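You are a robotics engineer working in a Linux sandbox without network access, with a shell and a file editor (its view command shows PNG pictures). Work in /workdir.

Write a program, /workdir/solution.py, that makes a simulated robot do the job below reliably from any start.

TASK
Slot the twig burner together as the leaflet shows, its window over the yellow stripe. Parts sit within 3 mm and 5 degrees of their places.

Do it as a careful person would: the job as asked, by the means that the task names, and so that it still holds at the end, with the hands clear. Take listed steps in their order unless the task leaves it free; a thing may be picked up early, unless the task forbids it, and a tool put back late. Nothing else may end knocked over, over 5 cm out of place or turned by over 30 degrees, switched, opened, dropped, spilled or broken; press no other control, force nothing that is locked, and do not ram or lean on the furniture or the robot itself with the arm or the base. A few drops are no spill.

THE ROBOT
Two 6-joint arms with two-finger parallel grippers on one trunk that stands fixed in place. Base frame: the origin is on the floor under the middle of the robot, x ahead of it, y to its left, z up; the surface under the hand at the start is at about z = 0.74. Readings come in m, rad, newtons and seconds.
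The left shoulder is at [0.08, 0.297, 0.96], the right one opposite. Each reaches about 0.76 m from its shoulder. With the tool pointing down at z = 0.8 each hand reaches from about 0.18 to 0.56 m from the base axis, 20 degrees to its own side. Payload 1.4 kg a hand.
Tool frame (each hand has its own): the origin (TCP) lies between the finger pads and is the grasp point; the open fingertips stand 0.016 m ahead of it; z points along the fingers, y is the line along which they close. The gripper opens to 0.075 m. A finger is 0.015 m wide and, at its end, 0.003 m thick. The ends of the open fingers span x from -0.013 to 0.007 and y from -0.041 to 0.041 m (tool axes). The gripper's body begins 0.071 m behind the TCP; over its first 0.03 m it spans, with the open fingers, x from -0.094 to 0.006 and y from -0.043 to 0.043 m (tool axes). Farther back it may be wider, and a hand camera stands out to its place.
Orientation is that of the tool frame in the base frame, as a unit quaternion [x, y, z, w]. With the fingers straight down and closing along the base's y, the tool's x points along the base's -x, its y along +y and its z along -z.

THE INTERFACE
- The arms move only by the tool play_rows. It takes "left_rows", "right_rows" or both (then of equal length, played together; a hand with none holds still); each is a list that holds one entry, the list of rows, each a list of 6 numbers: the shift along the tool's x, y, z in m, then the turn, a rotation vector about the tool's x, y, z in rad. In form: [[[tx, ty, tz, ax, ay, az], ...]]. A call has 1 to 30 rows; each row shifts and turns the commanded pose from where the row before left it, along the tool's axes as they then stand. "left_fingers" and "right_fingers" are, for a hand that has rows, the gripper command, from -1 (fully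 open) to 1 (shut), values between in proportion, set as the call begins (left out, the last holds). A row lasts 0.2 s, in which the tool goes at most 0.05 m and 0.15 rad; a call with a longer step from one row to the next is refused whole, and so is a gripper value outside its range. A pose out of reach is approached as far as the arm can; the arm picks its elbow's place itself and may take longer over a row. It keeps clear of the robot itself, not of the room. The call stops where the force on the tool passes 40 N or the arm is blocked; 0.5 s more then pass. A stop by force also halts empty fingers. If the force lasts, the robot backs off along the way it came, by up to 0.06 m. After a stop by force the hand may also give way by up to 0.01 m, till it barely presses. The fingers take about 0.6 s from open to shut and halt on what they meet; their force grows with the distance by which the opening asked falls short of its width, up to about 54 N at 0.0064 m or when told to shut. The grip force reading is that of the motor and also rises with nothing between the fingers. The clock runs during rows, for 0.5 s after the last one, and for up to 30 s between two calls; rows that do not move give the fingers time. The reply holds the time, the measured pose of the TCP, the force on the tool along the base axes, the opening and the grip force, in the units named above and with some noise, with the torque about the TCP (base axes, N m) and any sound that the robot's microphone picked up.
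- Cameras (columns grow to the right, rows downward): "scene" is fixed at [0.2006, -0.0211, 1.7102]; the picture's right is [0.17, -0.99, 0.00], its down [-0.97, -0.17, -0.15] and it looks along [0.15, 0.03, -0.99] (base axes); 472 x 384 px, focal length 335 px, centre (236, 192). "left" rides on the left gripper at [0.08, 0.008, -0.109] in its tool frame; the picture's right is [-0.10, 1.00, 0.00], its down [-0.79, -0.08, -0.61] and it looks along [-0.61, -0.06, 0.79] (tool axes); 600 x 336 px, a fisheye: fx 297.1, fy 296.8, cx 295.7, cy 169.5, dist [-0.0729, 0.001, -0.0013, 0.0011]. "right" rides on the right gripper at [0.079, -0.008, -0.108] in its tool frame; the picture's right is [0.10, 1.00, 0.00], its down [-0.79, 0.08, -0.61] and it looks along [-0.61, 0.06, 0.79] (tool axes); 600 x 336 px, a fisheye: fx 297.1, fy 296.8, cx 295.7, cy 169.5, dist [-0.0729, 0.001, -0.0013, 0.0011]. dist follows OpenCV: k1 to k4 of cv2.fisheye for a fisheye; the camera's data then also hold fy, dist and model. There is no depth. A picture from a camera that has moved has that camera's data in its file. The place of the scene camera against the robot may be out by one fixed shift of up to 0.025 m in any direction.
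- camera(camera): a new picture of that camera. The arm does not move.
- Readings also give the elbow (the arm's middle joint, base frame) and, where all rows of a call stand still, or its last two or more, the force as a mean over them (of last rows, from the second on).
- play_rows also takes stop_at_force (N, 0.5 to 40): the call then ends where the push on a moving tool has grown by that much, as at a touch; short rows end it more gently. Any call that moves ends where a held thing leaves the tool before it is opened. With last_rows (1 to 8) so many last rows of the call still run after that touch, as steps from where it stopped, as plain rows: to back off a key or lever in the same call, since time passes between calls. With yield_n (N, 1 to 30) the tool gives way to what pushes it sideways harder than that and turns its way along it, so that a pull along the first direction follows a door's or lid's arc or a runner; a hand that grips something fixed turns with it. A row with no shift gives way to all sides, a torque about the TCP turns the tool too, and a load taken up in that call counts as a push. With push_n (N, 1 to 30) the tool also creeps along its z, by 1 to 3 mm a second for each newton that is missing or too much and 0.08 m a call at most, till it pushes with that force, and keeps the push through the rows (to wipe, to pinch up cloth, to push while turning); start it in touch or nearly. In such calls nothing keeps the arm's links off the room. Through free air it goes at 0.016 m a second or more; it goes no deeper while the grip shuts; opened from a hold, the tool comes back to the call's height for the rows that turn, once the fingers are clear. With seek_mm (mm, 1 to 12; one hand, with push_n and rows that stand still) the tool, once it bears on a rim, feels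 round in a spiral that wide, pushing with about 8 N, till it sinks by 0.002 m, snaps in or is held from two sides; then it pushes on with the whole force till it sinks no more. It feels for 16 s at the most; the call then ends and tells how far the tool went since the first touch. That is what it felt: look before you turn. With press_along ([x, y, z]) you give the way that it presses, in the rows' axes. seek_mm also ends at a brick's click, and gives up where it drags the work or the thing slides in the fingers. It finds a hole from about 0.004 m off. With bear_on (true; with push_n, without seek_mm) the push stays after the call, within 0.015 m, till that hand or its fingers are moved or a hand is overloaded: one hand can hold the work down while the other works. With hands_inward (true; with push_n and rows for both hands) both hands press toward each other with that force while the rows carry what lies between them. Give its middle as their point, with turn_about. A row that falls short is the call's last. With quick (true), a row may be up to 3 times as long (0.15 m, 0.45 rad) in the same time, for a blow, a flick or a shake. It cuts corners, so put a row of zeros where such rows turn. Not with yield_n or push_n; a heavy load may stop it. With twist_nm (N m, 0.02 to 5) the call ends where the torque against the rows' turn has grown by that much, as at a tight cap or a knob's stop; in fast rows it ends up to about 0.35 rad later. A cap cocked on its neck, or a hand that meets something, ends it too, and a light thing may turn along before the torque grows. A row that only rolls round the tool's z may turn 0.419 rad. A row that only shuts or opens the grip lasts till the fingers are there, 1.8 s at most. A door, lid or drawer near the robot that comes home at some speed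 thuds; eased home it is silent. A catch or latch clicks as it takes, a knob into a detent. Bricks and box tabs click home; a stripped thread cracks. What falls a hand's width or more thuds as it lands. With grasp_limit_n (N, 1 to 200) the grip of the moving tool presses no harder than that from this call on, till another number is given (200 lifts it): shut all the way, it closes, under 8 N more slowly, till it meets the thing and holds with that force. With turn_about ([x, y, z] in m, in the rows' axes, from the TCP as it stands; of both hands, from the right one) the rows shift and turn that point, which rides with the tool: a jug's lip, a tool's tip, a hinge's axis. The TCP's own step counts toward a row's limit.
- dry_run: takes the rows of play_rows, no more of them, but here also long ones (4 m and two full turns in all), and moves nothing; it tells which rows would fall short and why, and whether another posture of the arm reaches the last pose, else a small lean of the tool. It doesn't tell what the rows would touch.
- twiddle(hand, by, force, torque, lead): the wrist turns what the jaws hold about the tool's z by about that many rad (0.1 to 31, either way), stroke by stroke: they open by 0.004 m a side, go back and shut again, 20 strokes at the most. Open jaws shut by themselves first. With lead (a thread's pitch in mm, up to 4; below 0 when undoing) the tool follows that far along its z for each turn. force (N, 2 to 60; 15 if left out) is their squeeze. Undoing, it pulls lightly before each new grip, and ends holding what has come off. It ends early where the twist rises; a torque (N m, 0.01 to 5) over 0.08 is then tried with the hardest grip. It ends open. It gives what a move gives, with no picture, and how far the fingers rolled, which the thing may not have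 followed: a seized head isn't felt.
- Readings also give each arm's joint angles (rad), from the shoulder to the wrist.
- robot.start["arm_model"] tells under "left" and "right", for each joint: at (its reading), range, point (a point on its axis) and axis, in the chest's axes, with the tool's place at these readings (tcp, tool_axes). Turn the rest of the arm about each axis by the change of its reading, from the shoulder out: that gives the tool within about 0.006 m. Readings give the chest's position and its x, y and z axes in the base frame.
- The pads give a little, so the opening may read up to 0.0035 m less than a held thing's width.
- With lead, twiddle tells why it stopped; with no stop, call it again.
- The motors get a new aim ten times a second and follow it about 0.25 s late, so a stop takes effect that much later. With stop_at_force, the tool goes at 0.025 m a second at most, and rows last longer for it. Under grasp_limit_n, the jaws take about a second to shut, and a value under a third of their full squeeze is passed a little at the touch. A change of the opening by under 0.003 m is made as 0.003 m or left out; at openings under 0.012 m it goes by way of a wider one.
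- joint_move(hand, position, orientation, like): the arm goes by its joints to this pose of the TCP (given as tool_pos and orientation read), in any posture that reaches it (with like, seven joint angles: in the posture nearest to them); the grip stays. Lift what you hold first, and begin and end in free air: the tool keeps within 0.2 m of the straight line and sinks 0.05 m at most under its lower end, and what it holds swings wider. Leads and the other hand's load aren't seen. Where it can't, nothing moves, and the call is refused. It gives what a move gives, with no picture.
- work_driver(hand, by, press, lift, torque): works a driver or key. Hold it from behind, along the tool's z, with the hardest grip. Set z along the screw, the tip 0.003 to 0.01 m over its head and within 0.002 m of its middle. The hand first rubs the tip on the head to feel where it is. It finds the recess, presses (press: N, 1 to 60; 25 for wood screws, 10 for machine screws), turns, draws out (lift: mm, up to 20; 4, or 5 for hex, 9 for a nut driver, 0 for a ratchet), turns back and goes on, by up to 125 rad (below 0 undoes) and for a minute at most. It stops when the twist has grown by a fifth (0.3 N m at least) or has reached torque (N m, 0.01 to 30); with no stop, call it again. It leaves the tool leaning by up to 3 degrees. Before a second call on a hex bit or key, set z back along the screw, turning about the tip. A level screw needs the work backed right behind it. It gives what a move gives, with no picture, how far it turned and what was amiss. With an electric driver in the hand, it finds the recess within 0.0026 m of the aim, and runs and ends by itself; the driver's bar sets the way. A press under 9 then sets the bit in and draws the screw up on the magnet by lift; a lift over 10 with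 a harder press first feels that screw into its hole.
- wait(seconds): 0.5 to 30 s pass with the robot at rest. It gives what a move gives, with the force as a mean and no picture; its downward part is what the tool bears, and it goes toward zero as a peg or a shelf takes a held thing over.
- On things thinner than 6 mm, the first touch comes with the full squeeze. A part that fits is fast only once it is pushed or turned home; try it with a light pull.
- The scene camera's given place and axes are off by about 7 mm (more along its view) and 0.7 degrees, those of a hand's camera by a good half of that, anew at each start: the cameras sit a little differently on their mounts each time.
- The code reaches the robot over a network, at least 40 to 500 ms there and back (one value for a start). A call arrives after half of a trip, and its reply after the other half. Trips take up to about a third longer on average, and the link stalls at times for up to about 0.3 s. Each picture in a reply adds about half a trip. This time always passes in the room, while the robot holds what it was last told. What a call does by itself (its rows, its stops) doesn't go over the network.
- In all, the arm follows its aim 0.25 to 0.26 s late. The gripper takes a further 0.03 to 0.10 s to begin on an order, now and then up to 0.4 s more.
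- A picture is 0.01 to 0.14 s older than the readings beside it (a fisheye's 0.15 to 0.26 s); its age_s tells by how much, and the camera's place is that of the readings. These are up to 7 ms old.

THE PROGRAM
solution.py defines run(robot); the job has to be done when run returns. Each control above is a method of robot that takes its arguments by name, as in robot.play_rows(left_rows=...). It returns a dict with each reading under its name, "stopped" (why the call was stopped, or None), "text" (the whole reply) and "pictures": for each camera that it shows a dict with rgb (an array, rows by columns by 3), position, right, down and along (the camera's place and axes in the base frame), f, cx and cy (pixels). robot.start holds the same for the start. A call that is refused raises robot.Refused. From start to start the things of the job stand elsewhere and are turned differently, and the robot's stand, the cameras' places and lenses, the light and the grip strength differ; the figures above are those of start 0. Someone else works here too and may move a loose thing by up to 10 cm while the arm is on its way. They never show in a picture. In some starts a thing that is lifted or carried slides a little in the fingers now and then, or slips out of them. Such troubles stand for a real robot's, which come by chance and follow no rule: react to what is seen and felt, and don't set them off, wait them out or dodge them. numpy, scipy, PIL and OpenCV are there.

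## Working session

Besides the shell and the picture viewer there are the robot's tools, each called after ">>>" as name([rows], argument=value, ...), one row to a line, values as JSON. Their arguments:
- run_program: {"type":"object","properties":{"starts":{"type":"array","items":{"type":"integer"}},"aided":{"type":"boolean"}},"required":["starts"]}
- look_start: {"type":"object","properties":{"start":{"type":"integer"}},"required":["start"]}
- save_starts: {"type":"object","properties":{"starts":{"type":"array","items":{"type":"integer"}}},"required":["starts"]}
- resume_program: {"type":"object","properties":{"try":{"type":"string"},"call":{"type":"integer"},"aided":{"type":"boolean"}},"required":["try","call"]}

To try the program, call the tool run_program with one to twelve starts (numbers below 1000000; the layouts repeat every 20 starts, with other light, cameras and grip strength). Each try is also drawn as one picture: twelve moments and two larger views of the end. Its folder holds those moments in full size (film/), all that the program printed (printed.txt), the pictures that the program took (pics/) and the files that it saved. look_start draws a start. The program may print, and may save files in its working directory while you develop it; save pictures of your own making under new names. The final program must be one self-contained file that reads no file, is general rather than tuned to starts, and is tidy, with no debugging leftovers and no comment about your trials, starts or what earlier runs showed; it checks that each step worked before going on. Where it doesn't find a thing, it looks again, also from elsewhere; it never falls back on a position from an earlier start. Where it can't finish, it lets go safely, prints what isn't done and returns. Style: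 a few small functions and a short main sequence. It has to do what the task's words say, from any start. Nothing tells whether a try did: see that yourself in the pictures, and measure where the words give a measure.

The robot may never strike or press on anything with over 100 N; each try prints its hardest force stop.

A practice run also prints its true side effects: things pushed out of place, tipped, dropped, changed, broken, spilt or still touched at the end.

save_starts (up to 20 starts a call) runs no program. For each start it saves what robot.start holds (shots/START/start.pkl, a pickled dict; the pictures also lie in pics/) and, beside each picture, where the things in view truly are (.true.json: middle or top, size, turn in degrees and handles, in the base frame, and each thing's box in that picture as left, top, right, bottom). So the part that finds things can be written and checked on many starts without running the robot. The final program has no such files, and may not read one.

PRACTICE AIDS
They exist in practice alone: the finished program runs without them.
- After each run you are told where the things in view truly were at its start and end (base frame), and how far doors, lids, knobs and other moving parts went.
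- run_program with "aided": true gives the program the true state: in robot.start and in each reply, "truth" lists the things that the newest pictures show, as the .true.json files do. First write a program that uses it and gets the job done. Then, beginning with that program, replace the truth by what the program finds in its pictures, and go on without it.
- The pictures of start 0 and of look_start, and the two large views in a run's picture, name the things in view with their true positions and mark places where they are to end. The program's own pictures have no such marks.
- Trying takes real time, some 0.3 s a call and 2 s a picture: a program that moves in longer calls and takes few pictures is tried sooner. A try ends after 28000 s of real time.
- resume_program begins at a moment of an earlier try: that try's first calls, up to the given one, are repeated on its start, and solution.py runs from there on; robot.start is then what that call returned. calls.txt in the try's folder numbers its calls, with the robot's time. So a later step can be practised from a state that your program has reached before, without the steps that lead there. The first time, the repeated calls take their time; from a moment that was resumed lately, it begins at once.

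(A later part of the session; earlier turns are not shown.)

View /workdir/view/a.png

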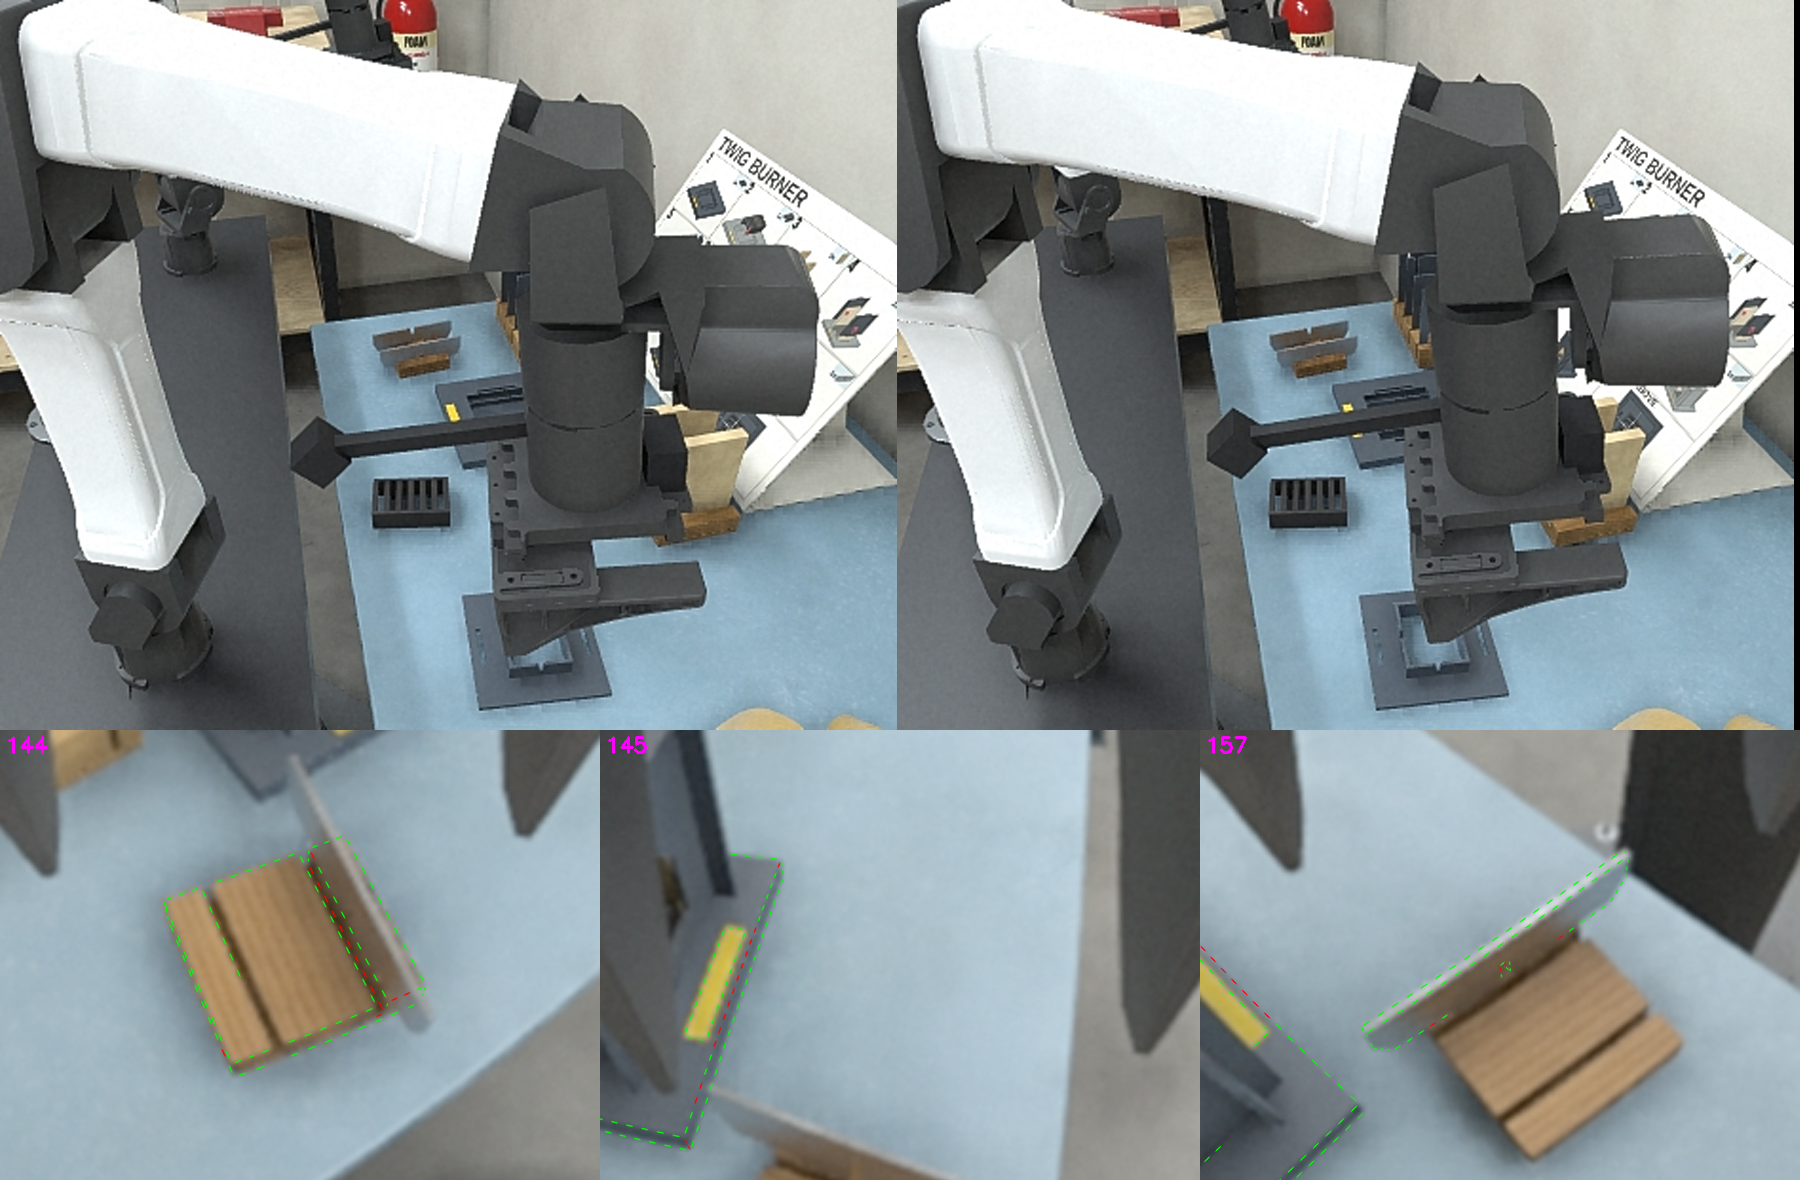

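```bash
cd /workdir && ./fa 047_start170 'fire grate' 9; awk '/== mark slip fire/{f=1} /== mark pick left l/{f=0} f' runs/047_start170/log.txt | sed 's/  */ /g; s/\[ /\[/g; s/ sd \[[^]]*\] \[[^]]*\]//' | grep '>\|grip\|mark\|!' | cut -c1-170; grep -n 'plate comb' runs/047_start170/log.txt | sed 's/\(look [0-9]* .\).*| \(plate comb[^|]*\).*/\1 \2/' | head -12 | cut -c1-100
```

```text
170 f -2,-4,2 -4,-2,2 -5,0,2 -6,4,2 -6,11,2 M
170 f -4,-4,1 -4,-2,1 -5,1,1 -5,6,1 M
170 f -4,-4,1 -4,-3,0 -5,1,0 -5,7,0 M
170 f -5,-5,1 -5,-2,0 -5,1,0 -5,5,0 M
170 f -5,-4,1 -5,-2,1 -6,1,0 -5,9,0 M
170 f s1,1,1 l-2,-1,-0 l0,0,-3 l-1,-2,-4 M
170 f s0,0,2 l-3,-2,-3 l0,1,-6 M
170 f s2,2,0 l-3,-3,1 l-1,-1,-2 l1,0,-6 L
170 f -2,-2,-5 -5,1,-4 -6,1,-7 1,0,-6 -2,1,-7 L
== mark slip fire grate call 58
| fire grate ok n279 q0.68 d0.7/0.1 grip right (0, 30, 0, 11, 1.4, 0.0)
 grip right (0, 30, 0, 11, 1.4, 0.0)
 > gripped off [140.9 -239.6 -4.6] [0.1 -0.1 -3.7] F [0.9 0.3 1. ] w 0.0525 lag [1.9 -1.4 1.6] tcp in part [0.2 -1.3 29.9] call 83
 > lifted off [144.4 -237.4 30.4] [6.8 -1. -4.4] F [-1.7 -0.5 -1.2] w 0.0519 lag [-10.5 -3.9 -16.4] tcp in part [-1.6 -0.6 28.9] call 86
== mark fit fire grate call 89
 > missed off [3.9 -7.6 24.9] [-0.3 0.2 0.2] F [1.8 2.1 -1.4] w 0.0514 lag [-5.9 -3.4 -9. ] tcp in part [-1.4 -0.8 29.8] call 106
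 > missed off [4.6 -4.4 25. ] [1.2 0.5 -0.1] F [-1.1 -0.8 -1.6] w 0.0514 lag [-4.5 -2.6 -9.4] tcp in part [-1.8 -0.8 30.1] call 120
 > missed off [4.7 -5.6 28.9] [0.4 0.1 0.1] F [-1.5 -1.6 -2.6] w 0.0514 lag [-5. -3.3 -7.5] tcp in part [-1.8 -0.7 30.1] call 136
 > missed off [2.8 -3. 26.6] [0.2 0.2 0.1] F [-0.7 -0.6 -1.3] w 0.0514 lag [-4.9 -2.5 -7.9] tcp in part [-1.8 -0.7 30.1] call 151
 > missed off [5.7 -9.5 28.6] [0.1 -0.1 0. ] F [-1.6 -1.2 -2.6] w 0.0514 lag [-4.2 -2.6 -6.8] tcp in part [-1.7 -0.7 30. ] call 168
== mark fit fire grate call 171
 > tried off [135.3 -256.2 -0.6] [1.6 4.7 -22.4] F [3. 1.5 -1.8] w 0.0514 lag [-4.1 1.2 -4.6] tcp in part [-2.2 -0.4 26.4] call 186
 > missed off [135.6 -258.3 11.9] [-0.4 -4.2 -22.9] F [0.9 0.4 -2.1] w 0.0514 lag [-6.7 -0.4 -15.5] tcp in part [-1.8 -0.5 30.1] call 189
 > tried off [134.1 -256.7 -1. ] [1. 4.9 -22.1] F [-0.7 -0.9 0.6] w 0.0514 lag [-3.3 0.7 -4.3] tcp in part [-2.1 -0.3 25.9] call 204
 > missed off [136.4 -260.3 11.6] [-1.1 -3.9 -22.7] F [1.9 -0.2 -2.4] w 0.0514 lag [-6.9 -0.9 -15.5] tcp in part [-1.7 -0.4 30.1] call 207
 > tried off [137.1 -257.5 -4.4] [0.1 -0.2 -22.4] F [-0.7 -0.6 -0.6] w 0.0514 lag [-4.3 0.4 -3.3] tcp in part [-1.9 -0.4 30.1] call 222
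 > left off [136.8 -257.4 -4.9] [-0.2 -0.3 -22.6] F [-1.3 -1.1 0.1] w 0.0654 lag [-0. 1.3 -5.6] tcp in part [-0.3 1.2 71.6] call 227
== mark pick fire grate call 236
 grip right (0, 30, 15, 11, 0.8, 0.2)
 grip right (0, 30, 15, 11, 1.0, 0.3)
 > gripped off [129. -254.9 -4.8] [-0.2 -0. -22.1] F [0.9 -0.1 2. ] w 0.0526 lag [12.8 2.5 14.1] tcp in part [14.4 -2. 28.8] call 253
 > lifted off [132.7 -251.9 29.9] [6.5 -1.7 -23.4] F [-0.8 -0.8 -3.2] w 0.0519 lag [-0.3 1.1 -4.8] tcp in part [14.6 -0.5 28.9] call 256
== mark fit fire grate call 259
 > tried off [0.4 -0.2 0.1] [-0.1 0.3 -0.1] F [-1.6 -0.3 3.5] w 0.0517 lag [4.6 -3. 15.2] tcp in part [14.8 -0.7 29. ] call 276
 > left off [0.3 -0.3 0.1] [-0.1 0.1 0.2] F [0.6 1.1 -0.3] w 0.0657 lag [6.3 4. 1. ] tcp in part [22.7 5.2 76.7] call 281
15:  search scene plate comb 0.45 [512.5 237.5   5. ]
26:  bearing left plate comb 0.47 0.7 698
27:| plate comb ok n199 q0.74 d0.4/0.1 
46:look 14 l plate comb ok n213 q0.78 d0.8/0.1 
47:look 15 r plate comb ok n156 q0.79 d1.0/0.1 
288:look 99 l plate comb ok n77 q0.84 d7.5/0.5 
291:look 100 l plate comb ok n49 q0.84 d0.4/0.1 
292:look 101 l plate comb ok n55 q0.84 d0.2/0.1 
293:look 102 l plate comb ok n66 q0.85 d0.3/0.2 
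296:look 103 l plate comb ok n46 q0.80 d0.2/0.0 
323:look 111 l plate comb ok n88 q0.85 d1.3/0.2 
326:look 112 l plate comb ok n111 q0.71 d0.4/0.1 
```

```bash
cd /workdir && ls && wc -l src/*.py && cp -r src src_047 && cat build.py
```

```text
bs.py
build.py
cal.pkl
dev.py
devtail.py
e1.py
e2.py
e3.py
e4.py
e5.py
e6.py
e7.py
e8.py
e9.py
ed.py
exp1.py
exp2.py
exp3.py
exp4.py
exp5.py
exp6.py
exp_motion.py
fa
footfits.pkl
fs.py
geo0.py
lay.py
lay_t.py
lg
lib0.py
names.py
pics
plot.py
rect.py
res.py
res2.py
res3.py
res4.py
runs
shots
show.py
sm
solution.py
src
src_026
src_028
src_032
src_034b
src_043
src_045
st.py
start0
t1.py
t10.py
t11.py
t12.py
t13.py
t14.py
t15.py
t16.py
t17.py
t18.py
t19.py
t2.py
t20.py
t21.py
t22.py
t23.py
t24.py
t25.py
t26.py
t27.py
t28.py
t29.py
t3.py
t30.py
t31.py
t32.py
t33.py
t34.py
t35.py
t36.py
t37.py
t38.py
t39.py
t4.py
t40.py
t41.py
t5.py
t6.py
t7.py
t8.py
t9.py
view
zoom.py
   79 src/00_head.py
   72 src/10_shape.py
   63 src/15_parts.py
  110 src/20_picture.py
   98 src/30_belief.py
   80 src/35_part.py
  205 src/40_arm.py
  187 src/50_bench.py
   91 src/55_search.py
  161 src/60_plan.py
  210 src/65_fitting.py
  388 src/70_job.py
 1744 total
"""build.py [final] | [resume TRY MARK script]"""
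import sys,glob,pickle,base64,zlib,numpy as np
src=''.join(open(f).read() for f in sorted(glob.glob('/workdir/src/[0-8]*.py')))
if sys.argv[1:2]!=['final']:
    extra='RESUME = None\n'
    if sys.argv[1:2]==['resume']:
        d=pickle.load(open(glob.glob(f'/workdir/runs/{sys.argv[2]}*/dev.pkl')[0],'rb'))
        want,_,k=sys.argv[3].partition('#'); name,call,state=[m for m in d['marks'] if m[0]==want][int(k or -1)]
        for p in d['start']['pictures'].values(): p['rgb']=np.zeros_like(p['rgb'])
        extra='RESUME = %r\nMARK = %r\n'%(base64.b64encode(zlib.compress(pickle.dumps(dict(start=d['start'],state=state,call=call)))).decode(),name)+open(sys.argv[4]).read()
        print('call',call)
    elif sys.argv[1:2]==['with']: extra+=open(sys.argv[2]).read()
    src+='\n'+extra+open('/workdir/devtail.py').read()
open('/workdir/solution.py','w').write(src); compile(src,'s','exec')
```

```bash
cd /workdir && cat src/00_head.py src/10_shape.py src/15_parts.py
```

```text
from collections import namedtuple
from contextlib import suppress
from dataclasses import dataclass
from itertools import product

import cv2
import numpy as np
from scipy.linalg import block_diag
from scipy.ndimage import gaussian_filter1d
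from scipy.sparse.csgraph import dijkstra
from scipy.spatial.transform import Rotation

MM, DEG = 1e-3, np.pi / 180
X, Y, Z = np.eye(3)
TABLE = 0.74
DOWN = np.diag([-1., 1, -1, 1])


class Trouble(Exception):
    """A step that could not be done."""


class Slip(Exception):
    """The held part has left the fingers."""


# ---------------------------------------------------------------- poses

def pose(shift=(0, 0, 0), turn=(0, 0, 0)):
    """A 4 x 4 pose from a shift and a rotation vector or matrix."""
    turn = np.asarray(turn, float)
    result = np.eye(4)
    result[:3, :3] = turn if turn.ndim == 2 else cv2.Rodrigues(turn)[0]
    result[:3, 3] = shift
    return result


def inverse(a):
    return np.linalg.inv(a)


def carry(a, points):
    """Points that are given in the frame `a`, in the frame that `a` is given in."""
    return points @ a[:3, :3].T + a[:3, 3]


def raised(a, height):
    return pose(height * Z) @ a


def pointing(point, yaw, pitch):
    """A tool pose with the fingers down, pitched forward and then turned about the vertical (degrees)."""
    return pose(point, yaw * DEG * Z) @ pose(turn=-pitch * DEG * Y) @ DOWN


def step_of(a):
    """The shift and the rotation vector of a pose, as six numbers."""
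    return np.r_[a[:3, 3], Rotation.from_matrix(a[:3, :3]).as_rotvec()]


def stepped(a, step):
    return a @ pose(step[:3], step[3:])


def adjoint(a):
    """Takes a small step in the frame `a` to the same motion in the frame that `a` is given in."""
    turn = a[:3, :3]
    return np.block([[turn, np.cross(a[:3, 3], turn.T).T], [np.zeros((3, 3)), turn]])


def between(a, b, count):
    """So many even steps on the straight way from one pose to another."""
    step = step_of(inverse(a) @ b)
    return [stepped(a, step * (k + 1) / count) for k in range(count)]


def unit(v):
    return v / (np.linalg.norm(v, axis=-1, keepdims=True) + 1e-12)


# ---------------------------------------------------------------- shapes (mm)

def rectangle(u0, u1, v0, v1):
    return [(u0, v0), (u1, v0), (u1, v1), (u0, v1)]


def mirrored(half):
    """A symmetric outline from its right half, given from the bottom up."""
    return list(half) + [(-u, v) for u, v in half[::-1]]


def prism(outline, low, high, axes='xyz', holes=()):
    """The faces of an outline with holes that is drawn out along the last of the axes."""
    basis = np.array([np.eye(3)['xyz'.index(a)] for a in axes])
    loops = [np.array(outline, float)] + [np.array(hole[::-1], float) for hole in holes]
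    below, above = ([np.c_[loop, np.full(len(loop), w)] @ basis for loop in loops] for w in (low, high))
    faces = [above, [loop[::-1] for loop in below]]
    for a, b in zip(below, above):
        faces += [[np.array([a[i - 1], a[i], b[i], b[i - 1]])] for i in range(len(a))]
    return faces if np.linalg.det(basis) > 0 else [[loop[::-1] for loop in face] for face in faces]


def block(x0, x1, y0, y1, z0, z1):
    return prism(rectangle(x0, x1, y0, y1), z0, z1)


class Shape:
    """Flat faces, which hide what lies behind them, and short pieces of their edges, which are looked for."""

    def __init__(self, faces, plain=(), piece=7):
        self.faces = faces
        loops = [(i, loop * MM) for i, face in enumerate(faces + list(plain)) for loop in face]
        self.a = np.vstack([loop for _, loop in loops])
        self.b = np.vstack([np.roll(loop, -1, 0) for _, loop in loops])
        self.face = np.concatenate([np.full(len(loop), i) for i, loop in loops])
        self.first = np.flatnonzero(np.diff(self.face, prepend=-1))
        self.normal = unit(np.add.reduceat(np.cross(self.a, self.b), self.first))
        self.middle, self.half = (self.a.max(0) + self.a.min(0)) / 2, np.ptp(self.a, axis=0) / 2
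        self.radius = np.linalg.norm(self.a - self.middle, axis=1).max()
        gap = np.abs(self.a[:, None] - self.b).sum(2) + np.abs(self.b[:, None] - self.a).sum(2)
        self.beside = np.where(gap.min(1) < 1e-7, self.face[gap.argmin(1)], -1)
        length = np.linalg.norm(self.b - self.a, axis=1) / MM
        flat = (np.sum(self.normal[self.face] * self.normal[self.beside], 1) > 0.97) & (self.beside >= 0)
        wanted = (self.face < len(faces)) & (self.face > self.beside) & (length > 1.5) & ~flat
        count = np.where(wanted, np.ceil(length / piece), 0).astype(int)
        self.edge = np.repeat(np.arange(len(count)), count)
        self.share = np.concatenate([(np.arange(n) + 0.5) / max(n, 1) for n in count])
        along = (self.b - self.a)[self.edge]
        self.point = self.a[self.edge] + along * self.share[:, None]
        self.reach = along / count[self.edge, None] / 2

    def hides(self, eye, points):
        """Which of the points lie behind this shape, seen from the eye (all in its own frame)."""
        hidden = np.zeros(len(points), bool)
        rays = points - eye
        near = np.linalg.norm(np.cross(unit(rays), self.middle - eye), axis=1) < self.radius
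        height = np.sum((eye - self.a[self.first]) * self.normal, 1)
        front = height > 0
        if not near.any() or not front.any():
            return hidden
        rays, use = rays[near], front[self.face]
        depth = -height[front] / np.minimum(rays @ self.normal[front].T, -1e-12)
        ahead = depth < 1 - 0.4 * MM / np.linalg.norm(rays, axis=1, keepdims=True)
        a, b = self.a[use] - eye, self.b[use] - eye
        across = np.cross(rays, (0.31, 0.52, 0.79))
        above_a, above_b = across @ a.T > 0, across @ b.T > 0
        crossing = (above_a != above_b) & ((rays @ np.cross(a, b).T > 0) == above_a)
        starts = np.flatnonzero(np.diff(self.face[use], prepend=-1))
        hidden[near] = (np.logical_xor.reduceat(crossing, starts, axis=1) & ahead).any(1)
        return hidden


STRIPE = (-70.85, -60.85, -30, 30)
GRATE_PITCH = 12.7


def sheet(half, holes=()):
    return Shape(prism(mirrored(half), -1.5, 1.5, 'xzy', holes), piece=6)


def foot_shape():
    holes = [rectangle(-41.6, 41.6, *y) for y in ((-43.2, -29.2), (-26.5, 26.5), (29.2, 43.2))]
    holes += [rectangle(-25.7, 25.7, y - 2, y + 2) for y in (-48.05, 48.05)]
    stripe = [np.c_[rectangle(*STRIPE), np.full(4, 12.05)]]
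    return Shape(prism(rectangle(-75, 75, -75, 75), 0, 12, holes=holes) + [stripe], block(-44, 44, -52, 52, 0, 4))


def grate_shape():
    gaps = [rectangle(x - 3.5, x + 3.5, -22.3, 22.3) for x in (np.arange(6) - 2.5) * GRATE_PITCH]
    top = prism(rectangle(-41, 41, -26, 26), 18, 24, holes=gaps)
    rails = prism(mirrored([(22.3, 18), (22.3, 0), (26, 0), (26, 24)]), -41, 41, 'yzx')
    return Shape(top[:2] + top[6:] + [face for face in rails if face[0][:, 2].min() < 18], piece=6)


def flue_shape():
    holes = [rectangle(-31, 31, -24.7, 24.7)] + [rectangle(-19, 19, y - 2.5, y + 2.5) for y in (-48, 48)]
    faces = prism(rectangle(-58, 58, -58, 58), 0, 3, holes=holes)
    for half, (low, high), axes in ((33.9, (24.7, 27.7), 'xzy'), (24.7, (31, 33.9), 'yzx')):
        wall = mirrored([(half, 3), (half, 20), (4, 20), (2, 16), (2, 12)])
        faces += prism(wall, low, high, axes) + prism(wall, -high, -low, axes)
    return Shape(faces, piece=6)


def comb_shape(length, width, height, slots, gap):
    outline = [(-width / 2, 0), (width / 2, 0), (width / 2, height)]
    for y in sorted(slots, reverse=True):
        outline += [(y + gap / 2, height), (y + gap / 2, 6), (y - gap / 2, 6), (y - gap / 2, height)]
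    return Shape(prism(outline + [(-width / 2, height)], -length / 2, length / 2, 'yzx'))


def hand_shape(opening):
    """The two fingers, whose edges are looked for, and the rest of the hand, which only hides things."""
    def ring(side, z, near, far):
        inner = opening / 2 + 0.2 - 0.052 * z
        return np.array([(7.35, inner, z), (7.35, opening / 2 + near, z), (0.922 * z - 17.2, opening / 2 + far, z),
                         (0.922 * z - 17.2, inner, z)]) * (1, side, 1)

    fingers, rest = [], block(-94, 8, -50, 50, -101, -66) + block(-78, -10, -34, 34, -270, -101)
    for side in (1, -1):
        rings = [ring(side, 13.9, 2.95, 2), ring(side, -12.6, 7.5, 3.5), ring(side, -50, 22.8, 8)]
        loops = [rings[0]] + [np.array([a[i], a[i - 1], b[i - 1], b[i]]) for a, b in zip(rings, rings[1:]) for i in range(4)]
        fingers += [[loop[::side]] for loop in loops]
        rest += block(-90, 8, *sorted((side * (opening / 2 + 2), side * (opening / 2 + 24))), -66, -50)
    return Shape(fingers, rest + block(-20, 12, -65, 65, -80, -64) + block(68, 94, -20, 20, -135, -114), piece=4)


SIDE_PLATE = [(23, 0), (25, 3.5), (25, 7), (62, 7), (62, 117), (52, 117), (49.9, 111.5), (49.9, 62), (46.1, 62),
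              (46.1, 111.5), (44, 117), (18, 117), (18, 120.4), (16.5, 124)]
END_PLATE = [(44.1, 0), (46.1, 5.5), (46.1, 55.3), (49.9, 55.3), (49.9, 5.5), (51.9, 0), (62, 0), (62, 110)]
WINDOW = mirrored([(22, 18), (22, 51), (11, 62)])
LOWER_BAR = [(28, 0), (30, 5), (50, 5), (56, 17), (56, 33), (3.9, 33), (2, 28), (2, 17)]
UPPER_BAR = [(2, 17), (2, 5), (3.9, 0), (22, 0), (24, 5), (50, 5), (56, 17), (56, 33)]
```

```bash
cd /workdir && cp -r src src_047 2>/dev/null; ls src_047; cat src/20_picture.py src/30_belief.py src/35_part.py
```

```text
00_head.py
10_shape.py
15_parts.py
20_picture.py
30_belief.py
35_part.py
40_arm.py
50_bench.py
55_search.py
60_plan.py
65_fitting.py
70_job.py
src

# ---------------------------------------------------------------- pictures

class Picture:
    """A picture with its lens."""

    def __init__(self, data):
        self.data = data
        axes = Rotation.from_matrix(np.array([data['right'], data['down'], data['along']]).T).as_matrix()
        self.given = pose(data['position'], axes)
        self.rgb = np.asarray(data['rgb'], np.float32)
        self.height, self.width = self.rgb.shape[:2]
        pale = self.rgb.min(2) * (self.rgb.max(2) < 250)
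        white = self.rgb[pale >= np.percentile(pale, 95)].mean(0) + 1
        red, green, blue = np.moveaxis(255 * (self.rgb / 255 * np.clip(white.mean() / white, 0.87, 1.15)) ** 2.2, 2, 0)
        tint = cv2.GaussianBlur(np.dstack([red - blue, red + blue - 2 * green]), (0, 0), 0.7)
        self.tones = np.dstack([(red + green + blue) / 3, tint[..., 0] * 0.7, tint[..., 1] * 0.3])

    def project(self, points):
        """Pixels of points that are given in the camera's frame."""
        d, flat = self.data, points[..., :2]
        if 'dist' not in d:
            return flat / np.maximum(points[..., 2:], 1e-3) * d['f'] + (d['cx'], d['cy'])
        radius = np.linalg.norm(flat, axis=-1, keepdims=True) + 1e-12
        angle = np.arctan2(radius, points[..., 2:])
        bent = angle * np.polyval(np.r_[d['dist'][::-1], 1], np.minimum(angle, 1.5) ** 2)
        return flat / radius * bent * (d['f'], d['fy']) + (d['cx'], d['cy'])

    def shows(self, pixels, border=3):
        u, v = pixels[..., 0], pixels[..., 1]
        inside = (u > border) & (v > border) & (u < self.width - 1 - border) & (v < self.height - 1 - border)
        if 'dist' in self.data:
            inside &= np.hypot(u - self.data['cx'], v - self.data['cy']) < 296 - border
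        return inside

    def read(self, image, pixels):
        flat = pixels.reshape(len(pixels), -1, 2).astype(np.float32)
        values = cv2.remap(image, flat, None, cv2.INTER_LINEAR, borderMode=cv2.BORDER_REPLICATE)
        return values.reshape(pixels.shape[:-1] + image.shape[2:])


class Edges:
    """The edge pieces of a shape that a picture should show, and the steps of tone found across each."""

    def __init__(self, picture, shape, place, others):
        """`place` is the shape's pose in the camera's frame; `others` lists shapes with such poses."""
        eye = inverse(place)[:3, 3]
        sight = unit(eye - shape.point)
        faces = np.c_[shape.face[shape.edge], shape.beside[shape.edge]]
        facing = np.where(faces >= 0, np.sum(shape.normal[faces] * sight[:, None], 2), -1)
        points = carry(place, shape.point)
        pixel = picture.project(points)
        along = picture.project(carry(place, shape.point + shape.reach)) - pixel
        keep = np.flatnonzero((facing.max(1) > 0.02) & picture.shows(pixel) & (np.linalg.norm(along, axis=1) > 1))
        for other, other_place in others:
            back = inverse(other_place)
            keep = keep[~other.hides(back[:3, 3], carry(back, points[keep]))]
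        self.picture, self.index, self.pixel, self.along = picture, keep, pixel[keep], along[keep]
        self.across = unit(self.along) @ np.array([[0, 1], [-1, 0]])
        moved = [picture.project(points[keep] + 1e-5 * axis) for axis in place[:3, :3].T]
        slope = np.stack([np.sum((m - self.pixel) * self.across, 1) / 1e-5 for m in moved], 1)
        self.slope = np.c_[slope, np.cross(shape.point[keep], slope)]

    def search(self, span, most=6):
        """Finds the strongest steps within `span` pixels of each piece."""
        offsets = np.arange(-np.ceil(span) - 3, np.ceil(span) + 3.1, 0.5)
        grid = (self.pixel[:, None, None] + offsets[:, None, None] * self.across[:, None, None]
                + np.linspace(-0.8, 0.8, 5)[:, None] * self.along[:, None, None])
        profile = self.picture.read(self.picture.tones, grid).mean(2)
        change = 2 * gaussian_filter1d(profile, 1.2, axis=1, order=1)
        size = np.linalg.norm(change, axis=2) * self.picture.shows(grid[:, :, 2], 1)
        level = 2.2 * gaussian_filter1d(profile[..., 0], 3, axis=1)[:, 1:-1] + 6
        before, here, after = size[:, :-2], size[:, 1:-1], size[:, 2:]
        peaks = np.where((here > before) & (here >= after) & (before > 0) & (after > 0), here / level, 0)
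        spot = offsets[1:-1] + 0.25 * (before - after) / np.minimum(before - 2 * here + after, -1e-9)
        order = np.argsort(-peaks, axis=1)[:, :most]
        self.size = np.take_along_axis(peaks, order, 1)
        self.offset = np.where(self.size > 0, np.take_along_axis(spot, order, 1), 1e3)
        self.worth = self.size ** 3 / (self.size ** 3 + 0.02 ** 3)
        self.worth *= np.sqrt(self.size / (self.size.max(1, keepdims=True) + 1e-9))

    def weights(self, steps, blur):
        miss = self.offset - (steps @ self.slope.T)[..., None]
        return miss, self.worth * np.exp(-0.5 * np.minimum((miss / blur) ** 2, 50))

    def match(self, spread, rng):
        """The step of the shape, drawn from the covariance `spread`, that best lays its edges on the picture's."""
        wide = np.sqrt(np.sum(self.slope @ spread * self.slope, 1))
        span = np.clip(3 * np.percentile(wide, 80), 3, 45)
        self.search(span, int(4 + span / 4))
        root = np.linalg.cholesky(spread + 1e-14 * np.eye(6))
        prior = np.linalg.inv(root @ root.T)
        blur = np.clip(span / 10, 0.8, 2.5)
        line = np.arange(-span - 3, span + 3, 0.5)
        table = np.log1p(4 * np.sum(self.worth[:, None] * np.exp(-0.5 * ((self.offset[:, None] - line[:, None]) / blur) ** 2), 2))
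        draws = rng.normal(size=(int(300 * span), 6))
        cell = np.clip((draws @ (self.slope @ root).T - line[0]) * 2 + 0.5, 0, len(line) - 1).astype(int)
        rough = table[np.arange(len(table)), cell].sum(1) / 4 - 0.5 * np.sum(draws ** 2, 1)
        steps = np.vstack([np.zeros(6), draws[np.argsort(-rough)[:30]] @ root.T])
        for blur in np.r_[np.geomspace(blur, 0.6, 7), 0.6, 0.6]:
            miss, near = self.weights(steps, blur)
            share = near / (near.sum(2, keepdims=True) + 0.15)
            firm = np.einsum('hn,ni,nj->hij', share.sum(2), self.slope, self.slope, optimize=True) / (2 * blur) ** 2
            pull = np.sum(share * miss, 2) @ self.slope / (2 * blur) ** 2 - steps @ prior
            steps = steps + np.linalg.solve(firm + prior, pull[..., None])[..., 0]
        miss, near = self.weights(steps, 0.6)
        score = np.log1p(4 * near.sum(2)).sum(1) / 4 - 0.5 * np.sum(steps @ prior * steps, 1)
        best = score.argmax()
        self.step, self.firm = steps[best], firm[best]
        self.met = near[best].sum(1) / (near[best].sum(1) + 0.15)


# ---------------------------------------------------------------- what is known, and how well

def doubt(shift, turn):
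    """Six standard deviations from one or three in mm and one or three in degrees."""
    return np.r_[np.broadcast_to(shift, 3) * MM, np.broadcast_to(turn, 3) * DEG]


class Belief:
    """A Kalman filter over the errors of the arms and of the bodies' poses."""

    def __init__(self):
        self.cover = np.zeros((0, 0))
        self.members = []

    def enrol(self, member, doubts):
        first = len(self.cover)
        self.cover = block_diag(self.cover, np.diag(np.square(doubts)))
        self.members.append(member)
        return np.arange(first, len(self.cover))

    def slopes(self, cells=(), values=None):
        """How six numbers change with each of the errors."""
        result = np.zeros((6, len(self.cover)))
        result[:, list(cells)] = np.eye(6, len(cells)) if values is None else values
        return result

    def spread(self, slopes):
        return slopes @ self.cover @ slopes.T

    def rewrite(self, cells, slopes, fresh):
        """Makes the errors in these cells a linear function of all errors, plus a fresh covariance."""
        self.cover[cells] = slopes @ self.cover
        self.cover[:, cells] = self.cover @ slopes.T
        self.cover[np.ix_(cells, cells)] += fresh

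    def learn(self, expect, seen, firm):
        """Takes in a pose seen with the information `firm`; `expect` gives the believed pose and its slopes."""
        total = np.zeros(len(self.cover))
        for _ in range(3):
            place, slopes = expect()
            gain = self.cover @ slopes.T @ np.linalg.solve(np.eye(6) + firm @ self.spread(slopes), firm)
            change = gain @ (slopes @ total - step_of(inverse(seen) @ place)) - total
            total += change
            for member in self.members:
                member.correct(change[member.cells])
        self.cover -= gain @ slopes @ self.cover
        self.cover = (self.cover + self.cover.T) / 2


class Body:
    """A rigid thing on the table or in a hand. Its frame lies under its middle, x along its length."""

    def __init__(self, belief, name, shape, wooden=False, stripe=None):
        self.belief, self.name, self.shape, self.wooden, self.stripe = belief, name, shape, wooden, stripe
        self.holder, self.place = None, None
        self.cells = belief.enrol(self, np.zeros(6))

    def correct(self, step):
        if self.place is not None:
            self.place = stepped(self.place, step)

    @property
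    def pose(self):
        return self.holder.tool @ self.place if self.holder else self.place

    @property
    def box(self):
        return self.pose @ pose(self.shape.middle), self.shape.half

    def slopes(self):
        own = self.belief.slopes(self.cells, adjoint(self.pose))
        return own + self.holder.slopes() if self.holder else own

    def put(self, place, doubts, on=None):
        """Believes it to be at this place in the base frame, or in the frame of the body that it stands on."""
        self.holder, self.place = None, place if on is None else on.pose @ place
        slopes = self.belief.slopes() if on is None else adjoint(inverse(self.place)) @ on.slopes()
        self.belief.rewrite(self.cells, slopes, np.diag(doubts ** 2))

    def slack(self, doubts):
        """The covariance of shifts and turns along its own axes or, if it is held, along those of the tool."""
        lever = adjoint(inverse(self.place) if self.holder else np.eye(4)) * doubts
        return lever @ lever.T

    def loosen(self, doubts):
        self.belief.cover[np.ix_(self.cells, self.cells)] += self.slack(doubts)

    def hand_to(self, arm, place, doubts):
        """From now on it moves with this arm, at this place in the tool's frame."""
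        self.holder, self.place, arm.held, arm.grasp = arm, place, self, arm.opening
        self.belief.rewrite(self.cells, self.belief.slopes(), self.slack(doubts))

    def leave_hand(self):
        now, slopes = self.pose, self.slopes()
        self.holder.held, self.holder, self.place = None, None, now
        self.belief.rewrite(self.cells, adjoint(inverse(now)) @ slopes, 0)


@dataclass(eq=False)
class Berth:
    """A place in the frame of a body, and how far it lies below its rim."""
    base: Body
    place: np.ndarray
    entry: float


class Part(Body):
    """A part of the burner. It waits in its `slot`, if it has one, and belongs on its `seat`; `berth` is the one
    of the two where it now stands, `home` is where it can be put back, and `failed` lists postures that did not work."""

    def __init__(self, belief, name, shape, seat, hold, spans, weight, corner=(0, 0), shifts=(0,), leans=(0,)):
        """In mm: `hold` is how far the fingertips reach below its top, `spans` its width between them at each
        yaw of the hand and `corner` the point that goes in first."""
        super().__init__(belief, name, shape)
        self.seat, self.hold, self.spans, self.weight = seat, hold * MM, spans, weight
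        self.corner, self.shifts, self.leans = np.r_[corner, 0] * MM, shifts, leans
        self.height, self.slot, self.home, self.berth, self.failed = 2 * shape.half[2], None, None, None, []

    @property
    def done(self):
        return self.berth is self.seat

    @property
    def stance(self):
        """Its pose without the small lean that a slot allows, which the closing fingers take out."""
        lean = np.arcsin(self.pose[2, 1])
        return self.pose @ pose(turn=-lean * X) if abs(lean) < 5 * DEG else self.pose

    def grip(self, yaw, pitch, shift):
        """The tool's pose in the part's frame."""
        tips = (max(7.3 * np.sin(pitch * DEG), -14 * np.sin(pitch * DEG)) + 14 * np.cos(pitch * DEG)) * MM
        level = self.height - self.hold + tips
        return pose(turn=yaw * DEG * Z) @ pointing(((shift - 4 * np.sin(pitch * DEG)) * MM, 0, level), 0, pitch)

    def leaning(self, lean):
        """A turn about the part's length, between the fingers."""
        pivot = (self.height - self.hold / 2) * Z
        return pose(pivot, lean * DEG * X) @ pose(-pivot)

    def balls(self):
        """Balls that fill the part, in the frame that its place is given in."""
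        radius = np.clip(self.shape.half.min() * 1.3, 10 * MM, 14 * MM)
        inner = np.maximum(self.shape.half - radius * 0.6, 0)
        spots = np.stack(np.meshgrid(*[np.linspace(-h, h, int(h / 0.013) + 1 + (h > 0)) for h in inner]), -1).reshape(-1, 3)
        return np.c_[carry(self.place, spots + self.shape.middle), np.full(len(spots), radius)]


def make_parts(belief, foot):
    """The parts in the leaflet's order."""
    def make(name, shape, seat, *args, **more):
        x, y, z, yaw, entry = seat
        return Part(belief, name, shape, Berth(foot, pose(np.array([x, y, z]) * MM, yaw * DEG * Z), entry * MM), *args, **more)

    liner, side = Shape(block(-41, 41, -6.5, 6.5, 0, 114)), sheet(SIDE_PLATE)
    return [make('fire grate', grate_shape(), (0, 0, 4, 0, 8), 13, [52], 2, (41, 26), (0, 15, -15), (0, 11, -11)),
            make('left liner', liner, (0, 36.2, 4, 0, 8), 24, [13], 2, (41, 6.5)),
            make('right liner', liner, (0, -36.2, 4, 0, 8), 24, [13], 2, (41, 6.5)),
            make('right side plate', side, (0, -48, 5, 0, 7), 10, [3], 3.2, (23, 1.5)),
            make('left side plate', side, (0, 48, 5, 0, 7), 10, [3], 3.2, (23, 1.5)),
            make('plain plate', sheet(END_PLATE), (48, 0, 12, 90, 110), 16, [3], 3, shifts=(0, -12, 12)),
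            make('window plate', sheet(END_PLATE, [WINDOW]), (-48, 0, 12, 90, 110), 16, [3], 3, shifts=(0, -12, 12)),
            make('flue top', flue_shape(), (0, 0, 122.5, 0, 7), 12, [55.4, 67.8], 3),
            make('lower pot bar', sheet(LOWER_BAR), (0, 0, 128, 0, 14), 14, [3], 0.7, shifts=(0, 20, 35, -20, -35)),
            make('upper pot bar', sheet(UPPER_BAR), (0, 0, 128, 90, 33), 14, [3], 0.7, shifts=(20, 35, -30, -40))]


def make_combs(belief, parts):
    """The combs, each with the y of the slot in which a part stands."""
    combs = []
    for name, size, gap, slots in (('liner comb', (90, 100, 24), 14.5, {1: 26, 2: -26}),
                                   ('plate comb', (130, 135, 32), 4.5, {3: 54, 4: 18, 5: -18, 6: -54}),
                                   ('bar comb', (70, 75, 18), 4.5, {8: 20, 9: -20})):
        combs.append(Body(belief, name, comb_shape(*size, slots.values(), gap), wooden=True))
        for index, y in slots.items():
            parts[index].berth = parts[index].slot = Berth(combs[-1], pose((0, y * MM, 6 * MM)), (size[2] - 6) * MM)
    return combs
```

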